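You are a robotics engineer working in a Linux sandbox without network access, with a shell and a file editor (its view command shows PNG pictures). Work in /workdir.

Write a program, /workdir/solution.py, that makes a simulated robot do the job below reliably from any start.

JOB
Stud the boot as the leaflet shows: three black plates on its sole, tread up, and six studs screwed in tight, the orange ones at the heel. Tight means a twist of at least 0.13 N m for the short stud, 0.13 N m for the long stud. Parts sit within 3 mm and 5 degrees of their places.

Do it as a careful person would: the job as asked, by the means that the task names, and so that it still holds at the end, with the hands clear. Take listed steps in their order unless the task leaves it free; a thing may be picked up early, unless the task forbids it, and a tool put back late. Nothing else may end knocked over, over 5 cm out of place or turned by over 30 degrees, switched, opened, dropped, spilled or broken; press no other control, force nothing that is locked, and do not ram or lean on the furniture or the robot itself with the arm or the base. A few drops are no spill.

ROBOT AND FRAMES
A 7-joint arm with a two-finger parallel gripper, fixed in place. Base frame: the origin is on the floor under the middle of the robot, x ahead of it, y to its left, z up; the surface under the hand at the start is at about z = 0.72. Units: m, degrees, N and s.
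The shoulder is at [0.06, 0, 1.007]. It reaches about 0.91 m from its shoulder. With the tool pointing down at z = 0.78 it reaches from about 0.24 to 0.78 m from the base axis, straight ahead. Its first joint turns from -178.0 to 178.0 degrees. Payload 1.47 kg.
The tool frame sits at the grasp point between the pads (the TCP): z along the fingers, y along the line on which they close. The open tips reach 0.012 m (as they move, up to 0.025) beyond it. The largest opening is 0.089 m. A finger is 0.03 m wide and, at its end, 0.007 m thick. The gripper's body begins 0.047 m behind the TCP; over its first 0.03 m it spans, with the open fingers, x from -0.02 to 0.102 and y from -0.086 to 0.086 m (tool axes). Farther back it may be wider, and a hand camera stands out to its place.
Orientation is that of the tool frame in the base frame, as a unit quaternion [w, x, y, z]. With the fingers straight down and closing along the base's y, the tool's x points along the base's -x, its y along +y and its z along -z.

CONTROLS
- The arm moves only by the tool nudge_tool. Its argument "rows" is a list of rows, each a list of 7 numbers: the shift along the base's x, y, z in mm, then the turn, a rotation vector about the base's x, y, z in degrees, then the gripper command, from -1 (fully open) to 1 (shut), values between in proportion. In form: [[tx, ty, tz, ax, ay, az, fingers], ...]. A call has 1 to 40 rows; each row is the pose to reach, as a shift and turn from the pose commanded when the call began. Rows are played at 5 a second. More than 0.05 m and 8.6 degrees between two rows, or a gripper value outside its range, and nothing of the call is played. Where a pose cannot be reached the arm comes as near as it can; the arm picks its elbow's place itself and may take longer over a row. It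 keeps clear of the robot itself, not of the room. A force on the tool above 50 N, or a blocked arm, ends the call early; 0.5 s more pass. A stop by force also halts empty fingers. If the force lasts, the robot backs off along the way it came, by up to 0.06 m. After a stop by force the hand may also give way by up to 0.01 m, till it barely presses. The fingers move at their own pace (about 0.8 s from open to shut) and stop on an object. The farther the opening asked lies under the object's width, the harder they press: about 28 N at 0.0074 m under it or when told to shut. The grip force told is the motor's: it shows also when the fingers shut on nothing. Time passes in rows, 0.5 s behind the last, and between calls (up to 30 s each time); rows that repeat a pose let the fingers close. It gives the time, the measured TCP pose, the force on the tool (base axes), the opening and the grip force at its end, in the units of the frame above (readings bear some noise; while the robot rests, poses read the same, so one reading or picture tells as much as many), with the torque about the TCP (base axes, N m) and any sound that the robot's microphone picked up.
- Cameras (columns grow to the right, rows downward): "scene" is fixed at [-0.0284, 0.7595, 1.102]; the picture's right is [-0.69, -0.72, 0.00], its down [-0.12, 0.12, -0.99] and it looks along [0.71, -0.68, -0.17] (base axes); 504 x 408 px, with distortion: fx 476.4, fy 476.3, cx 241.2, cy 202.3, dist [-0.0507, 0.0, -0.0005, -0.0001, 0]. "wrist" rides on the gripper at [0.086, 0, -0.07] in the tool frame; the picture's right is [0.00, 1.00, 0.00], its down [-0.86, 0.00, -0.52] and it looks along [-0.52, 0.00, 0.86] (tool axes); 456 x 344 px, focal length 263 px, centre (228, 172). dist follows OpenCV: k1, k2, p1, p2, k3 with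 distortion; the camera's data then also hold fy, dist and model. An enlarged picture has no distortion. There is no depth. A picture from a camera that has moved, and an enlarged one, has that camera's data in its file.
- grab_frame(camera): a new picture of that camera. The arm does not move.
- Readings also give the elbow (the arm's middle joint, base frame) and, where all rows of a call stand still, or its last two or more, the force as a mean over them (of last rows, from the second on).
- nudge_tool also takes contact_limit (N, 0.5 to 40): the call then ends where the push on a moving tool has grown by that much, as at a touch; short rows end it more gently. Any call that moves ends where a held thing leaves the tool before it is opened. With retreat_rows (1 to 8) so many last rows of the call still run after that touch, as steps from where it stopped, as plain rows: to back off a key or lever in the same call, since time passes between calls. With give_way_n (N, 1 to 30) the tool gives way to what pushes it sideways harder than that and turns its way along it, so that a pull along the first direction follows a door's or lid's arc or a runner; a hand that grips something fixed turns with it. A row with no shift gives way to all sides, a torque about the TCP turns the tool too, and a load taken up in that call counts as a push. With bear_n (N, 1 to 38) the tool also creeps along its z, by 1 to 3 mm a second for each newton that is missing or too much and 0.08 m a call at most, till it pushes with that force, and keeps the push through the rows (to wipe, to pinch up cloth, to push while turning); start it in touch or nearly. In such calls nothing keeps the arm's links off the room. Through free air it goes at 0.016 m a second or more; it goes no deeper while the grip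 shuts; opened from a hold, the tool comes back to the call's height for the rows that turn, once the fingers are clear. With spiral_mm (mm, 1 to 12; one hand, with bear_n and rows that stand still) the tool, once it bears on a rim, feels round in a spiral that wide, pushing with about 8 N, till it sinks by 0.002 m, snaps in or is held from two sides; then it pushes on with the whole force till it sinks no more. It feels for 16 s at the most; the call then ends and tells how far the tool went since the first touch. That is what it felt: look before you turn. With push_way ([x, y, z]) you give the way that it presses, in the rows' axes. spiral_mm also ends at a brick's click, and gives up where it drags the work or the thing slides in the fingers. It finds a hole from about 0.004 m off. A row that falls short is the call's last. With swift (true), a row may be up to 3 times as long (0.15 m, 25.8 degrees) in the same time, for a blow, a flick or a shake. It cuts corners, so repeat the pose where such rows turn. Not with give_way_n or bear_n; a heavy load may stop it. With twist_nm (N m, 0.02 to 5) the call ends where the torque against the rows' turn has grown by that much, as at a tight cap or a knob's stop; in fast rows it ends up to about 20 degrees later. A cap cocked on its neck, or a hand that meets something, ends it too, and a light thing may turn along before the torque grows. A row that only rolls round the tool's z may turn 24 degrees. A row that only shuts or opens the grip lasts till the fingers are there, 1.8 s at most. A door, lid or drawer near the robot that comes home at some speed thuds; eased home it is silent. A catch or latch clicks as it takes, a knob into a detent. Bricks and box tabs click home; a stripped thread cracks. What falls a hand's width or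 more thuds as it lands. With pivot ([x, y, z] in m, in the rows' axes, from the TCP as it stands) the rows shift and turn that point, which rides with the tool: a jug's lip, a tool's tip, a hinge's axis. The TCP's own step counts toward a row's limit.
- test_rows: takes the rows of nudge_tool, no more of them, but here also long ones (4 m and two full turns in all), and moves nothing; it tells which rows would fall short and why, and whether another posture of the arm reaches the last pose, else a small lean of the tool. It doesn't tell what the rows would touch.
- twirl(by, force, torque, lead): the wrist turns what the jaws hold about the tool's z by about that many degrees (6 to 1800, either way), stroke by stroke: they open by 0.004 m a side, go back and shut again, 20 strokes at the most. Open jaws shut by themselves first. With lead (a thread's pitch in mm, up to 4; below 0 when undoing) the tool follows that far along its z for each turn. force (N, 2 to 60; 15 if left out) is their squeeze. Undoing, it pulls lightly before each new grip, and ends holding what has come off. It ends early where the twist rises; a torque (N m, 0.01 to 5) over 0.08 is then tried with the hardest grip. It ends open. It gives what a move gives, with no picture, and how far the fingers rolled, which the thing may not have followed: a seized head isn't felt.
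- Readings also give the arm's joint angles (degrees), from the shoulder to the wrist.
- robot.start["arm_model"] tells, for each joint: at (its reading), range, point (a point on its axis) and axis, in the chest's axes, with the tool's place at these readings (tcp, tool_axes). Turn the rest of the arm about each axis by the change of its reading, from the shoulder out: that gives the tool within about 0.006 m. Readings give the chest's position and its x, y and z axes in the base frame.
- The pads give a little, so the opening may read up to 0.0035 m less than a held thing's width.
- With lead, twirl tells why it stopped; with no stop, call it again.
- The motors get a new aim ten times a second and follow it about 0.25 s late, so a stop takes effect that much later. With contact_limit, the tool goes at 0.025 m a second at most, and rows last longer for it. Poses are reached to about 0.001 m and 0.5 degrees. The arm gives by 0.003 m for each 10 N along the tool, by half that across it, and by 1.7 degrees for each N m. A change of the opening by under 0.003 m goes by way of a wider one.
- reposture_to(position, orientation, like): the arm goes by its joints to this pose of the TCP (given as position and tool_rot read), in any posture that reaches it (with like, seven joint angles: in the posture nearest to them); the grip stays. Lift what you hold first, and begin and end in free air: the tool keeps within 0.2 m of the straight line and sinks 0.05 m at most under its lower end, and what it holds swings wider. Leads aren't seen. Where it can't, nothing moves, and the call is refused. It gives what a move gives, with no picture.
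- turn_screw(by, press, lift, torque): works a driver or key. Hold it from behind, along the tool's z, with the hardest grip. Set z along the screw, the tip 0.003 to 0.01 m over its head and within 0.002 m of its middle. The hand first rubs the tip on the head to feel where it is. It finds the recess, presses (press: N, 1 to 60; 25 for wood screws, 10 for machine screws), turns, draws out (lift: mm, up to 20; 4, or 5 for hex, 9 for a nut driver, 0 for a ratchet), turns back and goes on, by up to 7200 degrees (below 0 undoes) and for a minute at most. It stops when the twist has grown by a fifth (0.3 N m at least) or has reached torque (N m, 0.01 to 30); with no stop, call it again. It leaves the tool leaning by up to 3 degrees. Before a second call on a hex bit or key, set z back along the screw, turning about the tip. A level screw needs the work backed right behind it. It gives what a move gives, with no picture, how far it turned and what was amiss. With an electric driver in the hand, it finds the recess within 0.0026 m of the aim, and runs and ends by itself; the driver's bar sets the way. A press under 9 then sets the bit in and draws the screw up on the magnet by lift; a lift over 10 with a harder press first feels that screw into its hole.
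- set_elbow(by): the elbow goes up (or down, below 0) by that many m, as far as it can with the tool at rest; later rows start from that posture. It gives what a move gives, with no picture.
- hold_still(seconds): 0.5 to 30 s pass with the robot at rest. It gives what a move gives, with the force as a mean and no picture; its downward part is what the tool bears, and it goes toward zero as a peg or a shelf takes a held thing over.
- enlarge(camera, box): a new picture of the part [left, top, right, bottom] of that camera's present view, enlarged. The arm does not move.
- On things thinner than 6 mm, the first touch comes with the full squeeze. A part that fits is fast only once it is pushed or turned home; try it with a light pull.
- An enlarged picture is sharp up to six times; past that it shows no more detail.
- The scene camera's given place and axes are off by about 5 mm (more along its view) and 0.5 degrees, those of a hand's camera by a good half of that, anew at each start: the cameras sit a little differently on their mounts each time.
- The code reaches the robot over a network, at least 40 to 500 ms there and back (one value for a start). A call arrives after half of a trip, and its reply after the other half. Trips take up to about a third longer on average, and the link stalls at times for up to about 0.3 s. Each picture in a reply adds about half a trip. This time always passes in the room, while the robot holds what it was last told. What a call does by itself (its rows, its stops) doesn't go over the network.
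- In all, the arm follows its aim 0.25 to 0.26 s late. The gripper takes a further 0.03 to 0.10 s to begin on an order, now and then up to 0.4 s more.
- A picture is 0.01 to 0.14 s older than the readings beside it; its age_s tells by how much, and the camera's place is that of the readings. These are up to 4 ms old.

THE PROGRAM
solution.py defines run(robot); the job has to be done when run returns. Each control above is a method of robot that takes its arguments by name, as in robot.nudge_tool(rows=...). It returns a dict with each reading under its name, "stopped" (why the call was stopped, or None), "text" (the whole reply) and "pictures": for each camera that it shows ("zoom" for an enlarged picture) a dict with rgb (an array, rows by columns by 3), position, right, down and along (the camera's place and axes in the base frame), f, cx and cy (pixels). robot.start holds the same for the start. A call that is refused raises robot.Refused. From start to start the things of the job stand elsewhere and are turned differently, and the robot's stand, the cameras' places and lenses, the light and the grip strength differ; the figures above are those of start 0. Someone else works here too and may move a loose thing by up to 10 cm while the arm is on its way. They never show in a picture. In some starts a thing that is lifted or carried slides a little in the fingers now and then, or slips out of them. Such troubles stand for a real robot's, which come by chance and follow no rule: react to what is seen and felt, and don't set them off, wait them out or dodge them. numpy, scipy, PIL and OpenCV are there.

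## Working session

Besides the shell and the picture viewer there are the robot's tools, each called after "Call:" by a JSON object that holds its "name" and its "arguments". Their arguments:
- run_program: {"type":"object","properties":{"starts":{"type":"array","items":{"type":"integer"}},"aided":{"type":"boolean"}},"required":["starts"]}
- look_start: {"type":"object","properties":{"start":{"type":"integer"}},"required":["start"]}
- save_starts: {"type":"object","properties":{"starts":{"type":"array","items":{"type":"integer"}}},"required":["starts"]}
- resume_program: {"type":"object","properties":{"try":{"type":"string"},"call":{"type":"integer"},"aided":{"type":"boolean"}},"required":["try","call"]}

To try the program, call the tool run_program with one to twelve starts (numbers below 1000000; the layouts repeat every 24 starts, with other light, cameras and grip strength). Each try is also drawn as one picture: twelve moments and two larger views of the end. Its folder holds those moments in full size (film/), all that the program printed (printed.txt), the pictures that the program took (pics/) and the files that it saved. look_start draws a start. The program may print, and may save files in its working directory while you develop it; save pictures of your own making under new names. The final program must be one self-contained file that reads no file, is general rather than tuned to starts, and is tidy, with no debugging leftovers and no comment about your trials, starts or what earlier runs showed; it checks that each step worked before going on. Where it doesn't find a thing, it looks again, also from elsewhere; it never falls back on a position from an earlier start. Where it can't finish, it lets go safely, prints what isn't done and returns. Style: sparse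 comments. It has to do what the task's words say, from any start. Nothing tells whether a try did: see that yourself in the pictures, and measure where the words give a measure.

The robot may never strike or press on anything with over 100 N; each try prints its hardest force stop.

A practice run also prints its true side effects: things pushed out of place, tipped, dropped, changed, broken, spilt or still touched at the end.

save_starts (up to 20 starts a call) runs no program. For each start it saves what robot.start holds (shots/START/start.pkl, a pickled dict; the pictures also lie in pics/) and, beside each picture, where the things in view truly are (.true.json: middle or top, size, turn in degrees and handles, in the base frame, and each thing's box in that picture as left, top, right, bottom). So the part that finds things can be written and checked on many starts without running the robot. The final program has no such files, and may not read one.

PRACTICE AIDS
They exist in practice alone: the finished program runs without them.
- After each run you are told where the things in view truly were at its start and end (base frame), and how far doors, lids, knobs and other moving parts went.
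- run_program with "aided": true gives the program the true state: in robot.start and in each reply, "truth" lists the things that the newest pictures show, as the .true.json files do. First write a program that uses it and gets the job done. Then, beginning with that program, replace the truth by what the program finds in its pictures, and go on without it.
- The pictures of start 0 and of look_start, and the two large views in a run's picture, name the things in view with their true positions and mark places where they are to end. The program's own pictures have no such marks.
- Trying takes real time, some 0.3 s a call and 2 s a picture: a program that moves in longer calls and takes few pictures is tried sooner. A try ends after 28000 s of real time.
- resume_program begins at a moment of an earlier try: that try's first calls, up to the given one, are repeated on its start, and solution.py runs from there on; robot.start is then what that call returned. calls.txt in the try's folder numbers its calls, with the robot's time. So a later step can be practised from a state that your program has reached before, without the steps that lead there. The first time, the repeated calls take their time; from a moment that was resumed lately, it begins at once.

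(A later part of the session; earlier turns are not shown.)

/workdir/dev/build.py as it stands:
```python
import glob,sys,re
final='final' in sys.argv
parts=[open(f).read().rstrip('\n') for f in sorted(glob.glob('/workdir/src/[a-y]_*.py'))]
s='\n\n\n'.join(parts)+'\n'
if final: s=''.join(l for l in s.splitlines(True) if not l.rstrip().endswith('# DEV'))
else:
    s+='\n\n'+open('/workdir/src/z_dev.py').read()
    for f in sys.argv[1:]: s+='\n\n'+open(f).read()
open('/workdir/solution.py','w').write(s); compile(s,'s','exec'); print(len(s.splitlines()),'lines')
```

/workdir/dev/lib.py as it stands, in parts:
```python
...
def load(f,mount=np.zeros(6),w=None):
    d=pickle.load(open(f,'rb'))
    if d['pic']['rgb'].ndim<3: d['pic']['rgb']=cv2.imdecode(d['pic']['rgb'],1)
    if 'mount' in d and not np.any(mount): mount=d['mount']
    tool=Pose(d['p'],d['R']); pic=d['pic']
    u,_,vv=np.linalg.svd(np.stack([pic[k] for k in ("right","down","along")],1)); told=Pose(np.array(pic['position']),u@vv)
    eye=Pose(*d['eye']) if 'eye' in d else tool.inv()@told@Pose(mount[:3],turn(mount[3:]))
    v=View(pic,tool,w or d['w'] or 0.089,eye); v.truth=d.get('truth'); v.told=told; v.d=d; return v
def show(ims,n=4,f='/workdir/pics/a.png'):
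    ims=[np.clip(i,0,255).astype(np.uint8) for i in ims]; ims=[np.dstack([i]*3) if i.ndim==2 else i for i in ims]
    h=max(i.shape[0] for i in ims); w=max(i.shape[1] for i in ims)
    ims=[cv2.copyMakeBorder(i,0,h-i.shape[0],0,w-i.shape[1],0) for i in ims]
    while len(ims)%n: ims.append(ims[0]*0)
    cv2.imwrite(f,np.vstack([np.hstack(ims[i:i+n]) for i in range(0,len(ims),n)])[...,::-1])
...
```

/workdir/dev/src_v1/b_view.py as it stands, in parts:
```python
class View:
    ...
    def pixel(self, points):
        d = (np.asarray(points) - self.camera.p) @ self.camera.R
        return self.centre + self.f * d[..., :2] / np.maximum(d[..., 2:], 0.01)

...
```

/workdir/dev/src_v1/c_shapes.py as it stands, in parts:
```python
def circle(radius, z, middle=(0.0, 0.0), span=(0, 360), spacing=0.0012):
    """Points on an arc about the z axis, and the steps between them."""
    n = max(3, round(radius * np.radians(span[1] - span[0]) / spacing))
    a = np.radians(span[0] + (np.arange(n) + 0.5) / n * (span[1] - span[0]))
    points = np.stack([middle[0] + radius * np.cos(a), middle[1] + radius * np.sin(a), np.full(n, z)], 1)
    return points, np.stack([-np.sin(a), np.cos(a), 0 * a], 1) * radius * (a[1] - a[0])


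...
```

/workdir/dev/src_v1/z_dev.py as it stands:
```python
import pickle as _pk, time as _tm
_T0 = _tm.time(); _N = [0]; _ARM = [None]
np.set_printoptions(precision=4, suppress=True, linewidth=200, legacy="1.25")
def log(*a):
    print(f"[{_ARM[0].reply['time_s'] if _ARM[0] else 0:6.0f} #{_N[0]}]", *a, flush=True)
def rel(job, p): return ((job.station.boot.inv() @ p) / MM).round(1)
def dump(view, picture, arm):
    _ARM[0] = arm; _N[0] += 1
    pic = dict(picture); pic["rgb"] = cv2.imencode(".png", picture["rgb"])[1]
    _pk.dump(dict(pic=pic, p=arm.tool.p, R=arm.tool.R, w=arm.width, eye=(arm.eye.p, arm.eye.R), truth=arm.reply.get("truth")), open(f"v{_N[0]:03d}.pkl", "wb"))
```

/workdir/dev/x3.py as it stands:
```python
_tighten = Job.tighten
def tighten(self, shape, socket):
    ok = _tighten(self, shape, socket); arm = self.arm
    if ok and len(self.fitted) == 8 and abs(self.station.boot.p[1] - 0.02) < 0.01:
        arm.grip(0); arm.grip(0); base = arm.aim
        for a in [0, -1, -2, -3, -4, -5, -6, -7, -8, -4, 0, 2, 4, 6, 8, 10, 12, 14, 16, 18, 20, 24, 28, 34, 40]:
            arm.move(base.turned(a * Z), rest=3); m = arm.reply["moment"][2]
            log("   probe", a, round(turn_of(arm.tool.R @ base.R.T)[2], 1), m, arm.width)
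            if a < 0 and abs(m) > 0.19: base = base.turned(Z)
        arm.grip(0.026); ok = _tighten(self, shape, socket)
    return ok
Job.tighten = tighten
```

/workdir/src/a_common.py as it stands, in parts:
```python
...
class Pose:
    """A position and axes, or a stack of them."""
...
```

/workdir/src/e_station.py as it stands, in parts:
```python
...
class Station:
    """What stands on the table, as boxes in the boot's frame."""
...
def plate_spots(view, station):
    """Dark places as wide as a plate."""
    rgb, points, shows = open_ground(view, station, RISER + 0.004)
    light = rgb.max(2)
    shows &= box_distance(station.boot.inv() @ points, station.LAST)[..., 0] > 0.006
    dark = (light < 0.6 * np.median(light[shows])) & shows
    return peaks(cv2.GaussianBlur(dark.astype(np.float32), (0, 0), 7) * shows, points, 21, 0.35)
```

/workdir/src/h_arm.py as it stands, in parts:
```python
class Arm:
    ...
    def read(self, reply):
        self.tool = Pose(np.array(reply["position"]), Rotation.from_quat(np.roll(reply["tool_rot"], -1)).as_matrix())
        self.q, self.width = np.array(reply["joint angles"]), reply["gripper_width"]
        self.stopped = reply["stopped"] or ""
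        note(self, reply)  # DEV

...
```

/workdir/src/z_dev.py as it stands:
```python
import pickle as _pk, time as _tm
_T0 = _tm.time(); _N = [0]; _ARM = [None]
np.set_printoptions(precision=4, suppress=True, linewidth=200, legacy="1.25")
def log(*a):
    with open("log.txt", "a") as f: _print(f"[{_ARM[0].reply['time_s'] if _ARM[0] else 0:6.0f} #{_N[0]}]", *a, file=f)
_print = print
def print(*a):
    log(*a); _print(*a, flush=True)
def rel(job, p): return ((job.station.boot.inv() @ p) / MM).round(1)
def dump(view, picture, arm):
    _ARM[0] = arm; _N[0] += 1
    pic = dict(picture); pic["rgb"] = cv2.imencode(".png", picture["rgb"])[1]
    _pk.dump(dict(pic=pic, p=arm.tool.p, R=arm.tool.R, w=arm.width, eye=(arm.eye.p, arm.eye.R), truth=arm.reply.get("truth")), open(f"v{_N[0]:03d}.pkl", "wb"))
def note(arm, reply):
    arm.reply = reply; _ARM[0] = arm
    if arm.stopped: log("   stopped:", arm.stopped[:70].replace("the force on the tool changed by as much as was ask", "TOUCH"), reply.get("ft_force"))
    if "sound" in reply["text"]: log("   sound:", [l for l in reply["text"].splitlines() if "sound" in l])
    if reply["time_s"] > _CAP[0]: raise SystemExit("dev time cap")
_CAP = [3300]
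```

```bash
cd /workdir && python3 dev/build.py dev/x3.py && cat dev/log.sh && ls runs | tail -20 && df -h . | tail -1
```

```text
1584 lines
#!/bin/bash
sed -e "s/stopped: stopped in row \([0-9]*\): the force on the tool changed by as much as was asked; the commanded pose now lies on the row's line, as far along as the tool got/TOUCH row \1/" -e "s/{'by.*'position'/ pos/" -e "s/'ft_force.*'fingers rolled'/rolled/" -e 's/array(//g' -e 's/  */ /g' $(ls $1/log.txt 2>/dev/null || echo $1/printed.txt) | cut -c1-170
011_start18
011_start8
012_start0
012_start18
012_start8
013_start0
013_start18
013_start8
014_start24
014_start25
014_start26
014_start27
014_start28
014_start29
014_start30
014_start31
014_start32
014_start33
014_start34
014_start35
/dev/vda        252G  2.7G   79G   4% /
```

Call:
{"name": "run_program", "arguments": {"starts": [36,37,38,39,40,41,42,43,44,45,46,47], "aided": true}}

```text
start 36: the program ran to its end; ended at 1486 s after 466 calls; force stops 0; side effects: none; picture: runs/015_start36/film.png
truly, at the start (base frame, m): toe plate middle [0.53, 0.36, 0.746], turned -2.0 degrees; heel plate middle [0.61, 0.366, 0.746], turned 3.0 degrees; ball plate middle [0.69, 0.358, 0.746], turned 0.0 degrees; short stud middle [0.465, -0.133, 0.742], turned -136.0 degrees; short stud middle [0.615, -0.05, 0.742], turned 88.0 degrees; short stud middle [0.561, -0.189, 0.739], turned 97.0 degrees; short stud middle [0.709, -0.196, 0.742], turned 85.0 degrees; long stud middle [0.501, -0.187, 0.745], turned -33.0 degrees; long stud middle [0.659, -0.047, 0.74], turned 95.0 degrees; boot on its last middle [0.605, 0.12, 0.818], turned -90.0 degrees
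truly, at the end (base frame, m): toe plate middle [0.603, 0.051, 0.902], turned -90.0 degrees; heel plate middle [0.605, 0.222, 0.902], turned -90.0 degrees; ball plate middle [0.605, 0.102, 0.902], turned -90.0 degrees; short stud middle [0.629, 0.102, 0.911], turned -158.0 degrees; short stud middle [0.575, 0.051, 0.911], turned 138.0 degrees; short stud middle [0.631, 0.052, 0.911], turned -39.0 degrees; short stud middle [0.581, 0.102, 0.911], turned 146.0 degrees; long stud middle [0.583, 0.222, 0.913], turned -23.0 degrees; long stud middle [0.626, 0.222, 0.913], turned 151.0 degrees; boot on its last middle [0.605, 0.12, 0.818], turned -90.0 degrees; boot stud work board middle [0.605, 0.12, 0.731], turned -90.0 degrees
The boot is studded.

start 37: the program ran to its end; ended at 416 s after 274 calls; force stops 0; side effects: none; picture: runs/015_start37/film.png
truly, at the start (base frame, m): toe plate middle [0.53, 0.26, 0.746], turned -2.0 degrees; heel plate middle [0.61, 0.265, 0.746], turned 3.0 degrees; ball plate middle [0.69, 0.258, 0.746], turned 0.0 degrees; short stud middle [0.518, -0.212, 0.739], turned -92.0 degrees; short stud middle [0.617, -0.19, 0.748], turned -73.0 degrees; short stud middle [0.672, -0.349, 0.731], turned 34.0 degrees; short stud middle [0.736, -0.332, 0.731], turned -51.0 degrees; long stud middle [0.596, -0.385, 0.729], turned 11.0 degrees; long stud middle [0.804, -0.157, 0.729], turned 100.0 degrees; boot on its last middle [0.605, 0.02, 0.818], turned -90.0 degrees
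truly, at the end (base frame, m): toe plate middle [0.53, 0.26, 0.746], turned -2.0 degrees; heel plate middle [0.61, 0.265, 0.746], turned 3.0 degrees; ball plate middle [0.69, 0.258, 0.746], turned 0.0 degrees; short stud middle [0.518, -0.212, 0.739], turned -92.0 degrees; short stud middle [0.617, -0.19, 0.748], turned -73.0 degrees; short stud middle [0.672, -0.349, 0.731], turned 34.0 degrees; short stud middle [0.736, -0.332, 0.731], turned -51.0 degrees; long stud middle [0.596, -0.385, 0.729], turned 11.0 degrees; long stud middle [0.804, -0.157, 0.729], turned 100.0 degrees; boot on its last middle [0.605, 0.02, 0.818], turned -90.0 degrees; boot stud work board middle [0.605, 0.02, 0.731], turned -90.0 degrees
Trouble: no heel plate was found
Trouble: no heel plate was found
Trouble: no heel plate was found
Trouble: no heel plate was found
Trouble: no heel plate was found
Not done: too many attempts

start 38: the program ran to its end; ended at 1662 s after 526 calls; force stops 0; side effects: none; picture: runs/015_start38/film.png
truly, at the start (base frame, m): toe plate middle [0.53, 0.46, 0.746], turned -2.0 degrees; heel plate middle [0.61, 0.466, 0.746], turned 3.0 degrees; ball plate middle [0.69, 0.458, 0.746], turned 0.0 degrees; short stud middle [0.522, 0.002, 0.742], turned -94.0 degrees; short stud middle [0.647, 0.047, 0.739], turned 169.0 degrees; short stud middle [0.632, -0.155, 0.731], turned 89.0 degrees; short stud middle [0.739, -0.112, 0.742], turned 129.0 degrees; long stud middle [0.562, -0.139, 0.734], turned -139.0 degrees; long stud middle [0.732, 0.012, 0.745], turned -113.0 degrees; boot on its last middle [0.605, 0.22, 0.818], turned -90.0 degrees; boot stud work board middle [0.605, 0.22, 0.731], turned -90.0 degrees
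truly, at the end (base frame, m): toe plate middle [0.603, 0.151, 0.902], turned -90.0 degrees; heel plate middle [0.605, 0.322, 0.902], turned -90.0 degrees; ball plate middle [0.605, 0.202, 0.902], turned -90.0 degrees; short stud middle [0.629, 0.202, 0.911], turned -88.0 degrees; short stud middle [0.575, 0.151, 0.911], turned 23.0 degrees; short stud middle [0.631, 0.151, 0.911], turned 85.0 degrees; short stud middle [0.581, 0.202, 0.911], turned 155.0 degrees; long stud middle [0.627, 0.322, 0.913], turned -19.0 degrees; long stud middle [0.584, 0.322, 0.913], turned -135.0 degrees; boot on its last middle [0.605, 0.22, 0.818], turned -90.0 degrees; boot stud work board middle [0.605, 0.22, 0.731], turned -90.0 degrees
The boot is studded.

start 39: the program ran to its end; ended at 577 s after 294 calls; force stops 0; side effects: none; picture: runs/015_start39/film.png
truly, at the start (base frame, m): toe plate middle [0.53, 0.21, 0.746], turned -2.0 degrees; heel plate middle [0.61, 0.215, 0.746], turned 3.0 degrees; ball plate middle [0.69, 0.208, 0.746], turned 0.0 degrees; short stud middle [0.498, -0.225, 0.742], turned 157.0 degrees; short stud middle [0.554, -0.208, 0.742], turned -16.0 degrees; short stud middle [0.616, -0.427, 0.729], turned 174.0 degrees; short stud middle [0.65, -0.405, 0.731], turned 29.0 degrees; long stud middle [0.465, -0.268, 0.745], turned -12.0 degrees; long stud middle [0.679, -0.24, 0.75], turned -5.0 degrees; boot on its last middle [0.605, -0.03, 0.818], turned -90.0 degrees
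truly, at the end (base frame, m): toe plate middle [0.53, 0.21, 0.746], turned -2.0 degrees; heel plate middle [0.61, 0.215, 0.746], turned 3.0 degrees; ball plate middle [0.69, 0.208, 0.746], turned 0.0 degrees; short stud middle [0.498, -0.225, 0.742], turned 157.0 degrees; short stud middle [0.554, -0.208, 0.742], turned -16.0 degrees; short stud middle [0.616, -0.427, 0.729], turned 174.0 degrees; short stud middle [0.65, -0.405, 0.731], turned 29.0 degrees; long stud middle [0.465, -0.268, 0.745], turned -12.0 degrees; long stud middle [0.679, -0.24, 0.75], turned -5.0 degrees; boot on its last middle [0.605, -0.03, 0.818], turned -90.0 degrees; boot stud work board middle [0.605, -0.03, 0.731], turned -90.0 degrees
Trouble: no heel plate was found
Trouble: no heel plate was found
Trouble: no heel plate was found
Trouble: no heel plate was found
Trouble: no heel plate was found
Not done: too many attempts

start 40: the program ran to its end; ended at 1640 s after 531 calls; force stops 0; side effects: none; picture: runs/015_start40/film.png
truly, at the start (base frame, m): toe plate middle [0.53, 0.46, 0.746], turned -2.0 degrees; heel plate middle [0.61, 0.465, 0.746], turned 3.0 degrees; ball plate middle [0.69, 0.458, 0.746], turned 0.0 degrees; short stud middle [0.519, -0.005, 0.742], turned 17.0 degrees; short stud middle [0.621, 0.039, 0.742], turned 156.0 degrees; short stud middle [0.638, -0.09, 0.739], turned 161.0 degrees; short stud middle [0.749, -0.119, 0.742], turned 117.0 degrees; long stud middle [0.549, -0.096, 0.74], turned -165.0 degrees; long stud middle [0.778, 0.049, 0.729], turned 153.0 degrees
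truly, at the end (base frame, m): toe plate middle [0.602, 0.151, 0.902], turned -90.0 degrees; heel plate middle [0.605, 0.322, 0.902], turned -90.0 degrees; ball plate middle [0.605, 0.202, 0.902], turned -90.0 degrees; short stud middle [0.629, 0.202, 0.911], turned 33.0 degrees; short stud middle [0.575, 0.152, 0.911], turned -141.0 degrees; short stud middle [0.631, 0.152, 0.911], turned -96.0 degrees; short stud middle [0.581, 0.202, 0.911], turned 153.0 degrees; long stud middle [0.583, 0.322, 0.913], turned -15.0 degrees; long stud middle [0.626, 0.322, 0.913], turned 161.0 degrees; boot on its last middle [0.605, 0.22, 0.818], turned -90.0 degrees; boot stud work board middle [0.605, 0.22, 0.731], turned -90.0 degrees
The boot is studded.

start 41: the program ran to its end; ended at 1634 s after 502 calls; force stops 0; side effects: none; picture: runs/015_start41/film.png
truly, at the start (base frame, m): toe plate middle [0.53, 0.26, 0.746], turned -2.0 degrees; heel plate middle [0.61, 0.265, 0.746], turned 3.0 degrees; ball plate middle [0.69, 0.258, 0.746], turned 0.0 degrees; short stud middle [0.577, -0.154, 0.739], turned -11.0 degrees; short stud middle [0.617, -0.19, 0.748], turned -73.0 degrees; short stud middle [0.617, -0.252, 0.748], turned -56.0 degrees; short stud middle [0.721, -0.269, 0.742], turned -69.0 degrees; long stud middle [0.57, -0.284, 0.745], turned 35.0 degrees; long stud middle [0.747, -0.11, 0.745], turned -64.0 degrees; boot on its last middle [0.605, 0.02, 0.818], turned -90.0 degrees
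truly, at the end (base frame, m): toe plate middle [0.603, -0.049, 0.902], turned -90.0 degrees; heel plate middle [0.605, 0.122, 0.902], turned -90.0 degrees; ball plate middle [0.605, 0.002, 0.902], turned -90.0 degrees; short stud middle [0.631, -0.048, 0.911], turned -173.0 degrees; short stud middle [0.581, 0.002, 0.911], turned -47.0 degrees; short stud middle [0.629, 0.002, 0.911], turned -46.0 degrees; short stud middle [0.575, -0.048, 0.911], turned -168.0 degrees; long stud middle [0.627, 0.122, 0.913], turned 143.0 degrees; long stud middle [0.584, 0.122, 0.913], turned -36.0 degrees; boot on its last middle [0.605, 0.02, 0.818], turned -90.0 degrees; boot stud work board middle [0.605, 0.02, 0.731], turned -90.0 degrees
The boot is studded.

start 42: the program ran to its end; ended at 1869 s after 606 calls; force stops 0; side effects: none; picture: runs/015_start42/film.png
truly, at the start (base frame, m): toe plate middle [0.53, 0.46, 0.746], turned -2.0 degrees; heel plate middle [0.61, 0.465, 0.746], turned 3.0 degrees; ball plate middle [0.69, 0.458, 0.746], turned 0.0 degrees; short stud middle [0.506, 0.002, 0.742], turned 72.0 degrees; short stud middle [0.616, 0.047, 0.739], turned 99.0 degrees; short stud middle [0.604, -0.146, 0.731], turned -78.0 degrees; short stud middle [0.731, -0.104, 0.742], turned -74.0 degrees; long stud middle [0.551, -0.161, 0.734], turned 168.0 degrees; long stud middle [0.682, 0.039, 0.745], turned 156.0 degrees; boot on its last middle [0.605, 0.22, 0.818], turned -90.0 degrees
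truly, at the end (base frame, m): toe plate middle [0.603, 0.151, 0.902], turned 90.0 degrees; heel plate middle [0.605, 0.322, 0.902], turned -90.0 degrees; ball plate middle [0.605, 0.202, 0.902], turned -90.0 degrees; short stud middle [0.629, 0.202, 0.911], turned 91.0 degrees; short stud middle [0.63, 0.152, 0.911], turned 143.0 degrees; short stud middle [0.574, 0.152, 0.911], turned -35.0 degrees; short stud middle [0.581, 0.202, 0.911], turned -85.0 degrees; long stud middle [0.627, 0.322, 0.913], turned 159.0 degrees; long stud middle [0.584, 0.322, 0.913], turned -135.0 degrees; boot on its last middle [0.605, 0.22, 0.818], turned -90.0 degrees; boot stud work board middle [0.605, 0.22, 0.731], turned -90.0 degrees
Trouble: the long stud slipped out
Trouble: no long stud can be gripped
Trouble: no long stud can be gripped
Trouble: no long stud was found
The boot is studded.

start 43: the program ran to its end; ended at 1393 s after 445 calls; force stops 0; side effects: none; picture: runs/015_start43/film.png
truly, at the start (base frame, m): toe plate middle [0.53, 0.46, 0.746], turned -2.0 degrees; heel plate middle [0.61, 0.466, 0.746], turned 3.0 degrees; ball plate middle [0.69, 0.458, 0.746], turned 0.0 degrees; short stud middle [0.555, 0.01, 0.748], turned -90.0 degrees; short stud middle [0.617, 0.044, 0.742], turned -167.0 degrees; short stud middle [0.655, -0.088, 0.739], turned 12.0 degrees; short stud middle [0.777, -0.062, 0.731], turned 35.0 degrees; long stud middle [0.592, -0.13, 0.734], turned -149.0 degrees; long stud middle [0.747, 0.06, 0.745], turned 141.0 degrees; boot on its last middle [0.605, 0.22, 0.818], turned -90.0 degrees
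truly, at the end (base frame, m): toe plate middle [0.603, 0.151, 0.902], turned 90.0 degrees; heel plate middle [0.605, 0.322, 0.902], turned -90.0 degrees; ball plate middle [0.605, 0.202, 0.902], turned -90.0 degrees; short stud middle [0.581, 0.202, 0.911], turned -25.0 degrees; short stud middle [0.575, 0.151, 0.911], turned -97.0 degrees; short stud middle [0.631, 0.151, 0.911], turned 84.0 degrees; short stud middle [0.629, 0.202, 0.911], turned 33.0 degrees; long stud middle [0.627, 0.322, 0.913], turned -80.0 degrees; long stud middle [0.584, 0.322, 0.913], turned 162.0 degrees; boot on its last middle [0.605, 0.22, 0.818], turned -90.0 degrees; boot stud work board middle [0.605, 0.22, 0.731], turned -90.0 degrees
The boot is studded.

start 44: the program ran to its end; ended at 401 s after 322 calls; force stops 0; side effects: none; picture: runs/015_start44/film.png
truly, at the start (base frame, m): toe plate middle [0.53, 0.26, 0.746], turned -2.0 degrees; heel plate middle [0.61, 0.265, 0.746], turned 3.0 degrees; ball plate middle [0.69, 0.258, 0.746], turned 0.0 degrees; short stud middle [0.48, -0.206, 0.742], turned 159.0 degrees; short stud middle [0.576, -0.152, 0.739], turned 179.0 degrees; short stud middle [0.588, -0.316, 0.742], turned -58.0 degrees; short stud middle [0.719, -0.227, 0.742], turned 148.0 degrees; long stud middle [0.516, -0.33, 0.734], turned 92.0 degrees; long stud middle [0.692, -0.156, 0.745], turned -54.0 degrees; boot on its last middle [0.605, 0.02, 0.818], turned -90.0 degrees
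truly, at the end (base frame, m): toe plate middle [0.53, 0.26, 0.746], turned -2.0 degrees; heel plate middle [0.61, 0.265, 0.746], turned 3.0 degrees; ball plate middle [0.69, 0.258, 0.746], turned 0.0 degrees; short stud middle [0.48, -0.206, 0.742], turned 159.0 degrees; short stud middle [0.576, -0.152, 0.739], turned 179.0 degrees; short stud middle [0.588, -0.316, 0.742], turned -58.0 degrees; short stud middle [0.719, -0.227, 0.742], turned 148.0 degrees; long stud middle [0.516, -0.33, 0.734], turned 92.0 degrees; long stud middle [0.692, -0.156, 0.745], turned -54.0 degrees; boot on its last middle [0.605, 0.02, 0.818], turned -90.0 degrees; boot stud work board middle [0.605, 0.02, 0.731], turned -90.0 degrees
Trouble: no heel plate was found
Trouble: no heel plate was found
Trouble: no heel plate was found
Trouble: no heel plate was found
Trouble: no heel plate was found
Not done: too many attempts

start 45: the program ran to its end; ended at 1623 s after 487 calls; force stops 0; side effects: none; picture: runs/015_start45/film.png
truly, at the start (base frame, m): toe plate middle [0.53, 0.26, 0.746], turned -2.0 degrees; heel plate middle [0.61, 0.265, 0.746], turned 3.0 degrees; ball plate middle [0.69, 0.258, 0.746], turned 0.0 degrees; short stud middle [0.448, -0.219, 0.731], turned 43.0 degrees; short stud middle [0.617, -0.19, 0.748], turned -73.0 degrees; short stud middle [0.623, -0.281, 0.742], turned -20.0 degrees; short stud middle [0.649, -0.349, 0.731], turned 89.0 degrees; long stud middle [0.555, -0.309, 0.745], turned 4.0 degrees; long stud middle [0.679, -0.19, 0.75], turned -5.0 degrees
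truly, at the end (base frame, m): toe plate middle [0.603, -0.049, 0.902], turned -90.0 degrees; heel plate middle [0.605, 0.122, 0.902], turned -91.0 degrees; ball plate middle [0.605, 0.002, 0.902], turned -90.0 degrees; short stud middle [0.631, -0.049, 0.911], turned -171.0 degrees; short stud middle [0.581, 0.002, 0.911], turned -43.0 degrees; short stud middle [0.575, -0.049, 0.911], turned -45.0 degrees; short stud middle [0.629, 0.002, 0.911], turned 136.0 degrees; long stud middle [0.583, 0.122, 0.913], turned 23.0 degrees; long stud middle [0.626, 0.122, 0.913], turned 25.0 degrees; boot on its last middle [0.605, 0.02, 0.818], turned -90.0 degrees; boot stud work board middle [0.605, 0.02, 0.731], turned -90.0 degrees
Trouble: the fingers did not close on the short stud
The boot is studded.

start 46: the program ran to its end; ended at 1553 s after 529 calls; force stops 0; side effects: none; picture: runs/015_start46/film.png
truly, at the start (base frame, m): toe plate middle [0.53, 0.26, 0.746], turned -2.0 degrees; heel plate middle [0.61, 0.265, 0.746], turned 3.0 degrees; ball plate middle [0.69, 0.258, 0.746], turned 0.0 degrees; short stud middle [0.541, -0.15, 0.742], turned -83.0 degrees; short stud middle [0.617, -0.19, 0.748], turned -73.0 degrees; short stud middle [0.609, -0.29, 0.742], turned -70.0 degrees; short stud middle [0.689, -0.293, 0.742], turned 63.0 degrees; long stud middle [0.544, -0.297, 0.74], turned 88.0 degrees; long stud middle [0.766, -0.176, 0.734], turned -108.0 degrees
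truly, at the end (base frame, m): toe plate middle [0.602, -0.049, 0.902], turned -90.0 degrees; heel plate middle [0.605, 0.122, 0.902], turned -91.0 degrees; ball plate middle [0.605, 0.002, 0.902], turned -90.0 degrees; short stud middle [0.63, -0.049, 0.911], turned 9.0 degrees; short stud middle [0.581, 0.002, 0.911], turned -44.0 degrees; short stud middle [0.574, -0.049, 0.911], turned 15.0 degrees; short stud middle [0.629, 0.002, 0.911], turned 135.0 degrees; long stud middle [0.627, 0.122, 0.913], turned -36.0 degrees; long stud middle [0.584, 0.122, 0.913], turned -95.0 degrees; boot on its last middle [0.605, 0.02, 0.818], turned -90.0 degrees; boot stud work board middle [0.605, 0.02, 0.731], turned -90.0 degrees
The boot is studded.

start 47: the program ran to its end; ended at 1665 s after 528 calls; force stops 0; side effects: none; picture: runs/015_start47/film.png
truly, at the start (base frame, m): toe plate middle [0.53, 0.16, 0.746], turned -2.0 degrees; heel plate middle [0.61, 0.165, 0.746], turned 3.0 degrees; ball plate middle [0.69, 0.158, 0.746], turned 0.0 degrees; short stud middle [0.445, -0.309, 0.728], turned -75.0 degrees; short stud middle [0.596, -0.253, 0.739], turned -81.0 degrees; short stud middle [0.594, -0.414, 0.742], turned 40.0 degrees; short stud middle [0.658, -0.393, 0.742], turned 49.0 degrees; long stud middle [0.505, -0.436, 0.734], turned 26.0 degrees; long stud middle [0.668, -0.25, 0.745], turned 115.0 degrees; boot on its last middle [0.605, -0.08, 0.818], turned -90.0 degrees
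truly, at the end (base frame, m): toe plate middle [0.603, -0.149, 0.902], turned -90.0 degrees; heel plate middle [0.605, 0.022, 0.902], turned -90.0 degrees; ball plate middle [0.605, -0.098, 0.902], turned -90.0 degrees; short stud middle [0.575, -0.149, 0.911], turned 128.0 degrees; short stud middle [0.631, -0.149, 0.911], turned 5.0 degrees; short stud middle [0.581, -0.098, 0.911], turned 66.0 degrees; short stud middle [0.629, -0.098, 0.911], turned 125.0 degrees; long stud middle [0.584, 0.022, 0.913], turned 74.0 degrees; long stud middle [0.627, 0.022, 0.913], turned -165.0 degrees; boot on its last middle [0.605, -0.08, 0.818], turned -90.0 degrees; boot stud work board middle [0.605, -0.08, 0.731], turned -90.0 degrees
The boot is studded.
```

```bash
cd /workdir; for s in 37 39 44; do echo == $s; bash dev/log.sh runs/015_start$s | head -24; done; cat dev/lib.py
```

```text
== 37
[ 41 #10] calibration [ 1.53 1.11 -0.31 -0. 0.19 0.01 -0.36 -1.59 -0.78 0.49] 0.46 0.23
[ 41 #10] boot [0.6051 0.0203 0.7192] -0.01 8
[ 51 #11] block [ 0.1 0.2 -0.1] [384.62 0.81]
[ 60 #13] inspect [ 38.1 208.3 25. ] None
[ 60 #14] inspect [-69.9 242.3 25. ] ('toe plate', 0, [-74.7, 239.6, 25. ]), 88)
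[ 67 #16] inspect [-73.6 26.1 25. ] None
[ 75 #18] inspect [89.8 17.3 25. ] None
[ 75 #19] inspect [ 85.8 225.3 25. ] ('ball plate', 0, [ 84.9, 237.1, 25. ]), 90)
[ 86 #21] inspect [ -82.3 -236. 25. ] None
[ 97 #23] inspect [-105.8 -211.5 25. ] None
[ 103 #25] inspect [ 37. -164.2 25. ] None
[ 103 #26] inspect [ 41. -304.2 25. ] None
[ 103 #27] inspect [ -79. -238.2 25. ] None
[ 103 #28] inspect [ 75. -38.2 25. ] None
[ 112 #29] inspect [ -25. -125. 190.] None
[ 112 #30] inspect [-25. -75. 190.] None
[ 112 #31] inspect [-25. -25. 190.] None
[ 112 #32] inspect [-25. 25. 190.] None
[ 112 #33] inspect [-25. 75. 190.] None
[ 112 #34] inspect [-25. 125. 190.] None
[ 112 #35] inspect [ 25. -125. 190.] None
[ 112 #36] inspect [ 25. -75. 190.] None
[ 112 #37] inspect [ 25. -25. 190.] None
[ 112 #38] inspect [ 25. 25. 190.] None
== 39
[ 38 #8] posture off [ 6. -3. 0. 116. -14. 59. 57.] [ -5.4 -3.1 11.3 115.8 -12.9 58.5 56.9]
[ 43 #10] calibration [-1.63 -5.19 1.95 -0.1 -0.25 -0.09 4.4 3.24 0.13 0.65] 0.55 0.26
[ 43 #10] boot [ 0.605 -0.0298 0.7201] -0.12 8
[ 53 #11] block [ 0.5 0.4 -0.1] [391.06 0.82]
[ 62 #13] inspect [ 36.6 215.2 25. ] None
[ 62 #14] inspect [ 74.6 231.2 25. ] ('ball plate', 0, [ 84.4, 238.7, 25. ]), 90)
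[ 62 #15] inspect [-69.4 245.2 25. ] ('toe plate', 0, [-75.6, 240.5, 25. ]), 88)
[ 77 #17] inspect [ -7.7 175.1 25. ] None
[ 77 #17] no way [ 64. -20. -2. 134. 149. -48. -116.] [ -16. -44. 0. 147. -170. -47. 161.] False True
[ 88 #17] no way [ 66. -21. -5. 123. 152. -59. -124.] [ -16. -44. 0. 147. -170. -47. 161.] False True
[ 96 #17] no way [ 68. -20. -7. 109. 155. -70. -130.] [ -16. -44. 0. 147. -170. -47. 161.] False True
[ 110 #17] posture off [ 31. -16. -4. 106. 81. -27. -73.] [-26.3 -20.8 36.8 101.3 112.7 -10.3 -90.8]
[ 115 #19] inspect [95.7 25.1 25. ] None
[ 121 #21] inspect [ -25.9 -140.1 25. ] None
[ 121 #22] inspect [ -77.9 -206.1 25. ] None
[ 128 #24] inspect [-100.1 -143.5 25. ] None
[ 128 #25] inspect [-102.1 -229.5 25. ] None
[ 136 #27] inspect [ 25.5 -162.6 25. ] None
[ 136 #28] inspect [ -90.5 -208.6 25. ] None
[ 136 #29] inspect [ 37.5 -310.6 25. ] None
[ 136 #30] inspect [ 75.5 -32.6 25. ] None
[ 148 #31] inspect [ -25. -125. 190.] None
[ 148 #32] inspect [-25. -75. 190.] None
[ 148 #33] inspect [-25. -25. 190.] None
== 44
[ 32 #10] calibration [-0.92 -2.28 -0.13 0.18 0.06 -0.06 4.08 1.28 -0.21 0.45] 0.4 0.27
[ 32 #10] boot [0.6051 0.0202 0.7198] -0.05 8
[ 42 #11] block [ 0.1 0. -0.2] [435.59 0.88]
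[ 49 #13] inspect [ 41.4 220.5 25. ] None
[ 49 #14] inspect [-66.6 240.5 25. ] ('toe plate', 0, [-75., 240., 25.]), 88)
[ 56 #16] inspect [-73.6 21.9 25. ] None
[ 61 #18] inspect [101.8 -1.4 25. ] None
[ 61 #19] inspect [101.8 0.6 25. ] None
[ 61 #20] inspect [101.8 2.6 25. ] None
[ 61 #21] inspect [101.8 4.6 25. ] None
[ 61 #22] inspect [ 83.8 218.6 25. ] ('ball plate', 0, [ 84.4, 238.3, 25. ]), 90)
[ 61 #23] inspect [ 103.8 -235.4 25. ] None
[ 77 #25] inspect [ 5.6 -160.2 25. ] None
[ 77 #26] inspect [ -24.4 -304.2 25. ] None
[ 77 #27] inspect [ -82.4 -222.2 25. ] None
[ 77 #28] inspect [-74.4 5.8 25. ] None
[ 77 #29] inspect [-74.4 -24.2 25. ] None
[ 92 #31] inspect [-103.7 -193. 25. ] None
[ 92 #32] inspect [ -5.7 -145. 25. ] None
[ 92 #33] inspect [ -17.7 -175. 25. ] None
[ 92 #34] inspect [118.3 -65. 25. ] None
[ 92 #35] inspect [ 68.3 -179. 25. ] None
[ 92 #36] inspect [ 104.3 -247. 25. ] None
[ 102 #38] inspect [ 44.9 -161.2 25. ] None
import glob,pickle,time,sys,os
for f in sorted(glob.glob('/workdir/src/[a-y]_*.py')): exec(compile(open(f).read(),f,'exec'))
np.set_printoptions(precision=4, suppress=True, linewidth=200,legacy='1.25')
log=print
def load(f,mount=np.zeros(6),w=None):
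    d=pickle.load(open(f,'rb'))
    if d['pic']['rgb'].ndim<3: d['pic']['rgb']=cv2.imdecode(d['pic']['rgb'],1)
    if 'mount' in d and not np.any(mount): mount=d['mount']
    tool=Pose(d['p'],d['R']); pic=d['pic']
    u,_,vv=np.linalg.svd(np.stack([pic[k] for k in ("right","down","along")],1)); told=Pose(np.array(pic['position']),u@vv)
    eye=Pose(*d['eye']) if 'eye' in d else tool.inv()@told@Pose(mount[:3],turn(mount[3:]))
    v=View(pic,tool,w or d['w'] or 0.089,eye); v.truth=d.get('truth'); v.told=told; v.d=d; return v
def show(ims,n=4,f='/workdir/pics/a.png'):
    ims=[np.clip(i,0,255).astype(np.uint8) for i in ims]; ims=[np.dstack([i]*3) if i.ndim==2 else i for i in ims]
    h=max(i.shape[0] for i in ims); w=max(i.shape[1] for i in ims)
    ims=[cv2.copyMakeBorder(i,0,h-i.shape[0],0,w-i.shape[1],0) for i in ims]
    while len(ims)%n: ims.append(ims[0]*0)
    cv2.imwrite(f,np.vstack([np.hstack(ims[i:i+n]) for i in range(0,len(ims),n)])[...,::-1])
def draw(v,shape,pose,col=(0,255,0),im=None,k=2):
    if im is None: im=cv2.resize(v.rgb.astype(np.uint8),None,fx=k,fy=k,interpolation=cv2.INTER_CUBIC)
    _,px,_,_=shape.outline(v,pose); sh=v.shows(px)
    for p,s in zip(px,sh): cv2.circle(im,tuple(np.round((p+0.5)*k-0.5).astype(int).tolist()),1,col if s else (255,0,0),-1)
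    return im
def crop(v,im,P,r=0.02,k=2,size=300):
    c=(v.pixel(P)+0.5)*k; h=r*v.scale(P)*k
    M=np.array([[size/2/h,0,size/2-c[0]*size/2/h],[0,size/2/h,size/2-c[1]*size/2/h]])
    return cv2.warpAffine(im,M,(size,size))
def label(im,t):
    for i,l in enumerate(t.split('\n')): cv2.putText(im,l,(3,14+14*i),0,0.45,(200,0,200),1)
    return im
```

```bash
cd /workdir && for s in 36 38 40 41 42 43 45 46 47; do echo == $s; bash dev/log.sh runs/015_start$s | grep -E "Trouble|sound|felt|no way|REFUSED|posture off|in hand None|probe"; done
```

```text
== 36
[ 51 #11] posture off [ 42. -1. 0. 124. -25. 32. 43.] [ 18.5 -1.6 23.2 123.8 -23.7 31.1 42.5]
[ 180 #26] felt [-0.4 -0.7 -0.1]
[ 1266 #84] REFUSED [-22. 27. -2. 108. 7. 48. 55.] [ -39. 60. -0. 61. 45. 114. -144.]
== 38
[ 188 #26] felt [-0.5 -0.1 -0.1]
[ 873 #66] felt [-1.5 -1. 0.1]
[ 1441 #99] posture off [-25. 1. -1. 147. 22. 41. 47.] [-13. 0.8 -12.7 147.1 22.1 41.4 47.7]
[ 1454 #101] REFUSED [-13. 1. -13. 147. 23. 41. 47.] [ -21. 68. -0. 57. 43. 117. -144.]
== 40
[ 248 #40] REFUSED [-14. 22. -2. 114. 16. 50. 54.] [ -30. 50. -0. 81. 50. 103. -147.]
== 41
[ 199 #26] felt [-1.8 -0.6 0.6]
[ 468 #45] felt [-0.1 1.9 0.6]
[ 1555 #90] probe 0 0.0 0.01 0.017
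[ 1557 #90] probe -1 -0.5 0.14 0.017
[ 1558 #90] probe -2 -1.4 0.09 0.0174
[ 1560 #90] probe -3 -2.8 0.11 0.0174
[ 1562 #90] probe -4 -3.6 0.12 0.0174
[ 1563 #90] probe -5 -4.4 0.07 0.0174
[ 1565 #90] probe -6 -5.2 0.16 0.0174
[ 1566 #90] probe -7 -6.5 0.18 0.0175
[ 1568 #90] probe -8 -7.2 0.16 0.0175
[ 1570 #90] probe -4 -3.8 -0.01 0.0166
[ 1571 #90] probe 0 0.1 -0.12 0.0174
[ 1573 #90] probe 2 2.1 -0.07 0.0174
[ 1574 #90] probe 4 4.2 -0.11 0.0174
[ 1576 #90] probe 6 6.1 -0.1 0.0174
[ 1578 #90] probe 8 8.0 -0.07 0.0174
[ 1579 #90] probe 10 9.9 -0.04 0.0174
[ 1581 #90] probe 12 11.9 -0.07 0.0174
[ 1582 #90] probe 14 14.2 -0.02 0.0174
[ 1584 #90] probe 16 15.9 0.0 0.0174
[ 1586 #90] probe 18 18.2 0.02 0.0174
[ 1587 #90] probe 20 20.2 0.0 0.0174
[ 1589 #90] probe 24 24.3 0.02 0.0174
[ 1591 #90] probe 28 28.2 -0.01 0.0174
[ 1592 #90] probe 34 34.0 0.0 0.0174
[ 1594 #90] probe 40 40.2 0.02 0.0174
== 42
[ 584 #56] REFUSED [ -30. 22. -2. 122. -159. -40. -114.] [ -25. 9. -1. 90. -58. 38. -129.]
[ 591 #56] posture off [ -27. 15. -1. 106. -109. -1. -122.] [ -28.2 22.6 -3.7 107.3 -135.8 -30.6 -114. ]
[ 591 #56] Trouble: the long stud slipped out
[ 599 #58] Trouble: no long stud can be gripped
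[ 606 #60] Trouble: no long stud can be gripped
[ 664 #81] Trouble: no long stud was found
[ 728 #90] REFUSED [ -28. 32. 2. 113. 59. 90. -149.] [ 33. -2. -0. 147. 1. 43. 3.]
[ 733 #90] posture off [ 33. -2. -0. 147. 1. 43. 3.] [ 16.9 -2. 16.2 147.2 1.6 43.2 1.7]
[ 740 #91] REFUSED [ 31. -2. 2. 147. 0. 44. 3.] [ -26. 32. -0. 113. 60. 91. -149.]
== 43
== 45
[ 35 #8] posture off [ 12. -1. 0. 113. -14. 60. 63.] [ 0.9 -1.2 11.1 113.5 -14.3 59.9 63.2]
[ 149 #22] felt [-0.8 0.1 0.3]
[ 1005 #63] Trouble: the fingers did not close on the short stud
[ 1072 #68] felt [-0.3 -1.2 0.2]
[ 1547 #102] probe 0 0.0 -0.05 0.017
[ 1549 #102] probe -1 -0.9 0.08 0.0167
[ 1551 #102] probe -2 -1.9 0.09 0.0172
[ 1552 #102] probe -3 -3.0 0.12 0.0172
[ 1554 #102] probe -4 -4.0 0.1 0.0172
[ 1556 #102] probe -5 -4.9 0.15 0.0172
[ 1557 #102] probe -6 -5.9 0.13 0.0172
[ 1559 #102] probe -7 -6.7 0.13 0.0172
[ 1560 #102] probe -8 -7.8 0.19 0.0172
[ 1562 #102] probe -4 -4.4 -0.1 0.0172
[ 1564 #102] probe 0 -0.2 -0.08 0.0172
[ 1565 #102] probe 2 1.8 -0.03 0.0172
[ 1567 #102] probe 4 3.8 -0.08 0.0172
[ 1569 #102] probe 6 5.9 -0.05 0.0172
[ 1570 #102] probe 8 7.8 -0.05 0.0172
[ 1572 #102] probe 10 9.9 0.03 0.0172
[ 1574 #102] probe 12 12.1 -0.03 0.0172
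[ 1575 #102] probe 14 13.8 0.0 0.0172
[ 1577 #102] probe 16 15.9 -0.03 0.0172
[ 1578 #102] probe 18 17.7 -0.01 0.0172
[ 1580 #102] probe 20 20.0 -0.03 0.0172
[ 1582 #102] probe 24 23.9 -0.01 0.0172
[ 1583 #102] probe 28 27.9 0.0 0.0172
[ 1585 #102] probe 34 33.8 0.02 0.0172
[ 1587 #102] probe 40 39.8 0.01 0.0172
== 46
[ 194 #30] felt [-1. -0.5 -0.7]
[ 253 #41] felt [-0.3 1.8 -0.6]
[ 453 #51] REFUSED [-36. 36. -0. 93. 12. 59. 48.] [ -52. 50. -0. 81. 56. 98. -144.]
[ 1485 #98] probe 0 -0.1 -0.02 0.0171
[ 1487 #98] probe -1 -0.7 0.11 0.0168
[ 1488 #98] probe -2 -1.8 0.11 0.017
[ 1490 #98] probe -3 -2.6 0.13 0.017
[ 1491 #98] probe -4 -3.7 0.11 0.017
[ 1492 #98] probe -5 -4.4 0.15 0.017
[ 1494 #98] probe -6 -5.5 0.15 0.017
[ 1495 #98] probe -7 -6.6 0.15 0.0176
[ 1496 #98] probe -8 -7.7 0.18 0.0176
[ 1498 #98] probe -4 -4.0 -0.11 0.017
[ 1499 #98] probe 0 -0.1 -0.09 0.0171
[ 1501 #98] probe 2 2.0 -0.1 0.0171
[ 1502 #98] probe 4 3.9 -0.09 0.0171
[ 1504 #98] probe 6 6.0 -0.06 0.0171
[ 1505 #98] probe 8 8.2 0.03 0.0171
[ 1506 #98] probe 10 9.9 -0.03 0.0171
[ 1508 #98] probe 12 12.0 0.01 0.0171
[ 1509 #98] probe 14 14.1 -0.02 0.0171
[ 1510 #98] probe 16 16.0 -0.02 0.0171
[ 1512 #98] probe 18 18.0 -0.01 0.0171
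[ 1513 #98] probe 20 19.9 -0.01 0.0171
[ 1515 #98] probe 24 23.9 -0.01 0.0171
[ 1516 #98] probe 28 27.9 -0.02 0.0171
[ 1518 #98] probe 34 34.0 -0.03 0.0171
[ 1519 #98] probe 40 39.9 -0.02 0.0171
== 47
[ 201 #27] posture off [-41. -3. 0. 125. 24. 32. -42.] [-30.3 -3.6 -10.3 125.1 23.3 31.8 -41.9]
```

```bash
cd /workdir
cat > /tmp/a.py <<'E'
exec(open('/workdir/dev/lib.py').read())
ims=[]
for s,b in ((37,(0.6051,0.0203,0.7192)),(39,(0.605,-0.0298,0.7201)),(44,(0.6051,0.0202,0.7198))):
    v=load(f'runs/015_start{s}/v012.pkl'); st=Station(Pose(np.array(b),np.eye(3)))
    im=cv2.resize(v.rgb.astype(np.uint8),None,fx=1.4,fy=1.4)
    for p in plate_spots(v,st): cv2.circle(im,tuple((v.pixel(p)*1.4).astype(int).tolist()),4,(255,0,0),-1)
    ims.append(im)
    v=load(f'runs/015_start{s}/v013.pkl'); ims.append(cv2.resize(v.rgb.astype(np.uint8),None,fx=1.4,fy=1.4))
show(ims,2)
E
python3 /tmp/a.py; bash dev/log.sh runs/015_start41 | grep -E "twirl|stud \[|stopped" | tail -22
```

```text
[ 1244 #73] twirl 600 [600.0, 5, [0.5752, -0.0484, 0.9349], [0.02, 0.01, 0.03], 0.0259]
[ 1244 #74] stud [-0. 0. 0.6] [64.08 0.7 ]
[ 1262 #74] stopped: the twist at the wrist rose to the torque asked for [-0.3, 0.0, -0.3]
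[ 1262 #74] twirl 600 [2.0, 2, [0.5741, -0.0483, 0.9345], [0.0, 0.02, 0.02], 0.0259]
[ 1262 #75] stud [0. 0. 0.4] [65.19 0.71]
[ 1302 #78] stopped: stopped in row 11: TOUCH [0.7, 0.5, 0.6]
[ 1399 #86] stopped: stopped in row 5: TOUCHe [0.0, -0.9, 0.5]
[ 1437 #86] twirl 600 [600.0, 5, [0.6307, -0.0488, 0.9348], [0.01, 0.03, -0.01], 0.0259]
[ 1437 #87] stud [0.1 0. 3.9] [66.88 0.72]
[ 1480 #87] twirl 600 [600.0, 5, [0.6301, -0.0486, 0.9371], [-0.02, -0.03, -0.03], 0.0259]
[ 1480 #88] stud [ 0.1 -0.1 2.3] [73.46 0.76]
[ 1532 #88] twirl 600 [600.0, 5, [0.6308, -0.0487, 0.9348], [-0.02, 0.0, 0.0], 0.0259]
[ 1532 #89] stud [-0. 0. 0.7] [63.08 0.7 ]
[ 1549 #89] stopped: the twist at the wrist rose to the torque asked for [0.0, -0.1, -0.7]
[ 1549 #89] twirl 600 [11.0, 2, [0.63, -0.0484, 0.9347], [0.03, -0.01, 0.01], 0.0259]
[ 1549 #90] stud [0. 0.1 0.4] [60.02 0.68]
[ 1608 #90] stopped: the twist at the wrist rose to the torque asked for [-0.1, -0.4, 0.0]
[ 1608 #90] twirl 600 [31.0, 2, [0.6305, -0.0486, 0.9345], [-0.05, 0.01, -0.01], 0.0259]
[ 1608 #91] stud [-0. 0. 0.6] [60.97 0.68]
[ 1626 #91] stopped: the twist at the wrist rose to the torque asked for [0.3, 0.2, -0.6]
[ 1626 #91] twirl 600 [2.0, 2, [0.6309, -0.0481, 0.9358], [0.0, 0.0, -0.01], 0.0259]
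[ 1626 #92] stud [-0. 0. 0.7] [63.53 0.7 ]
```

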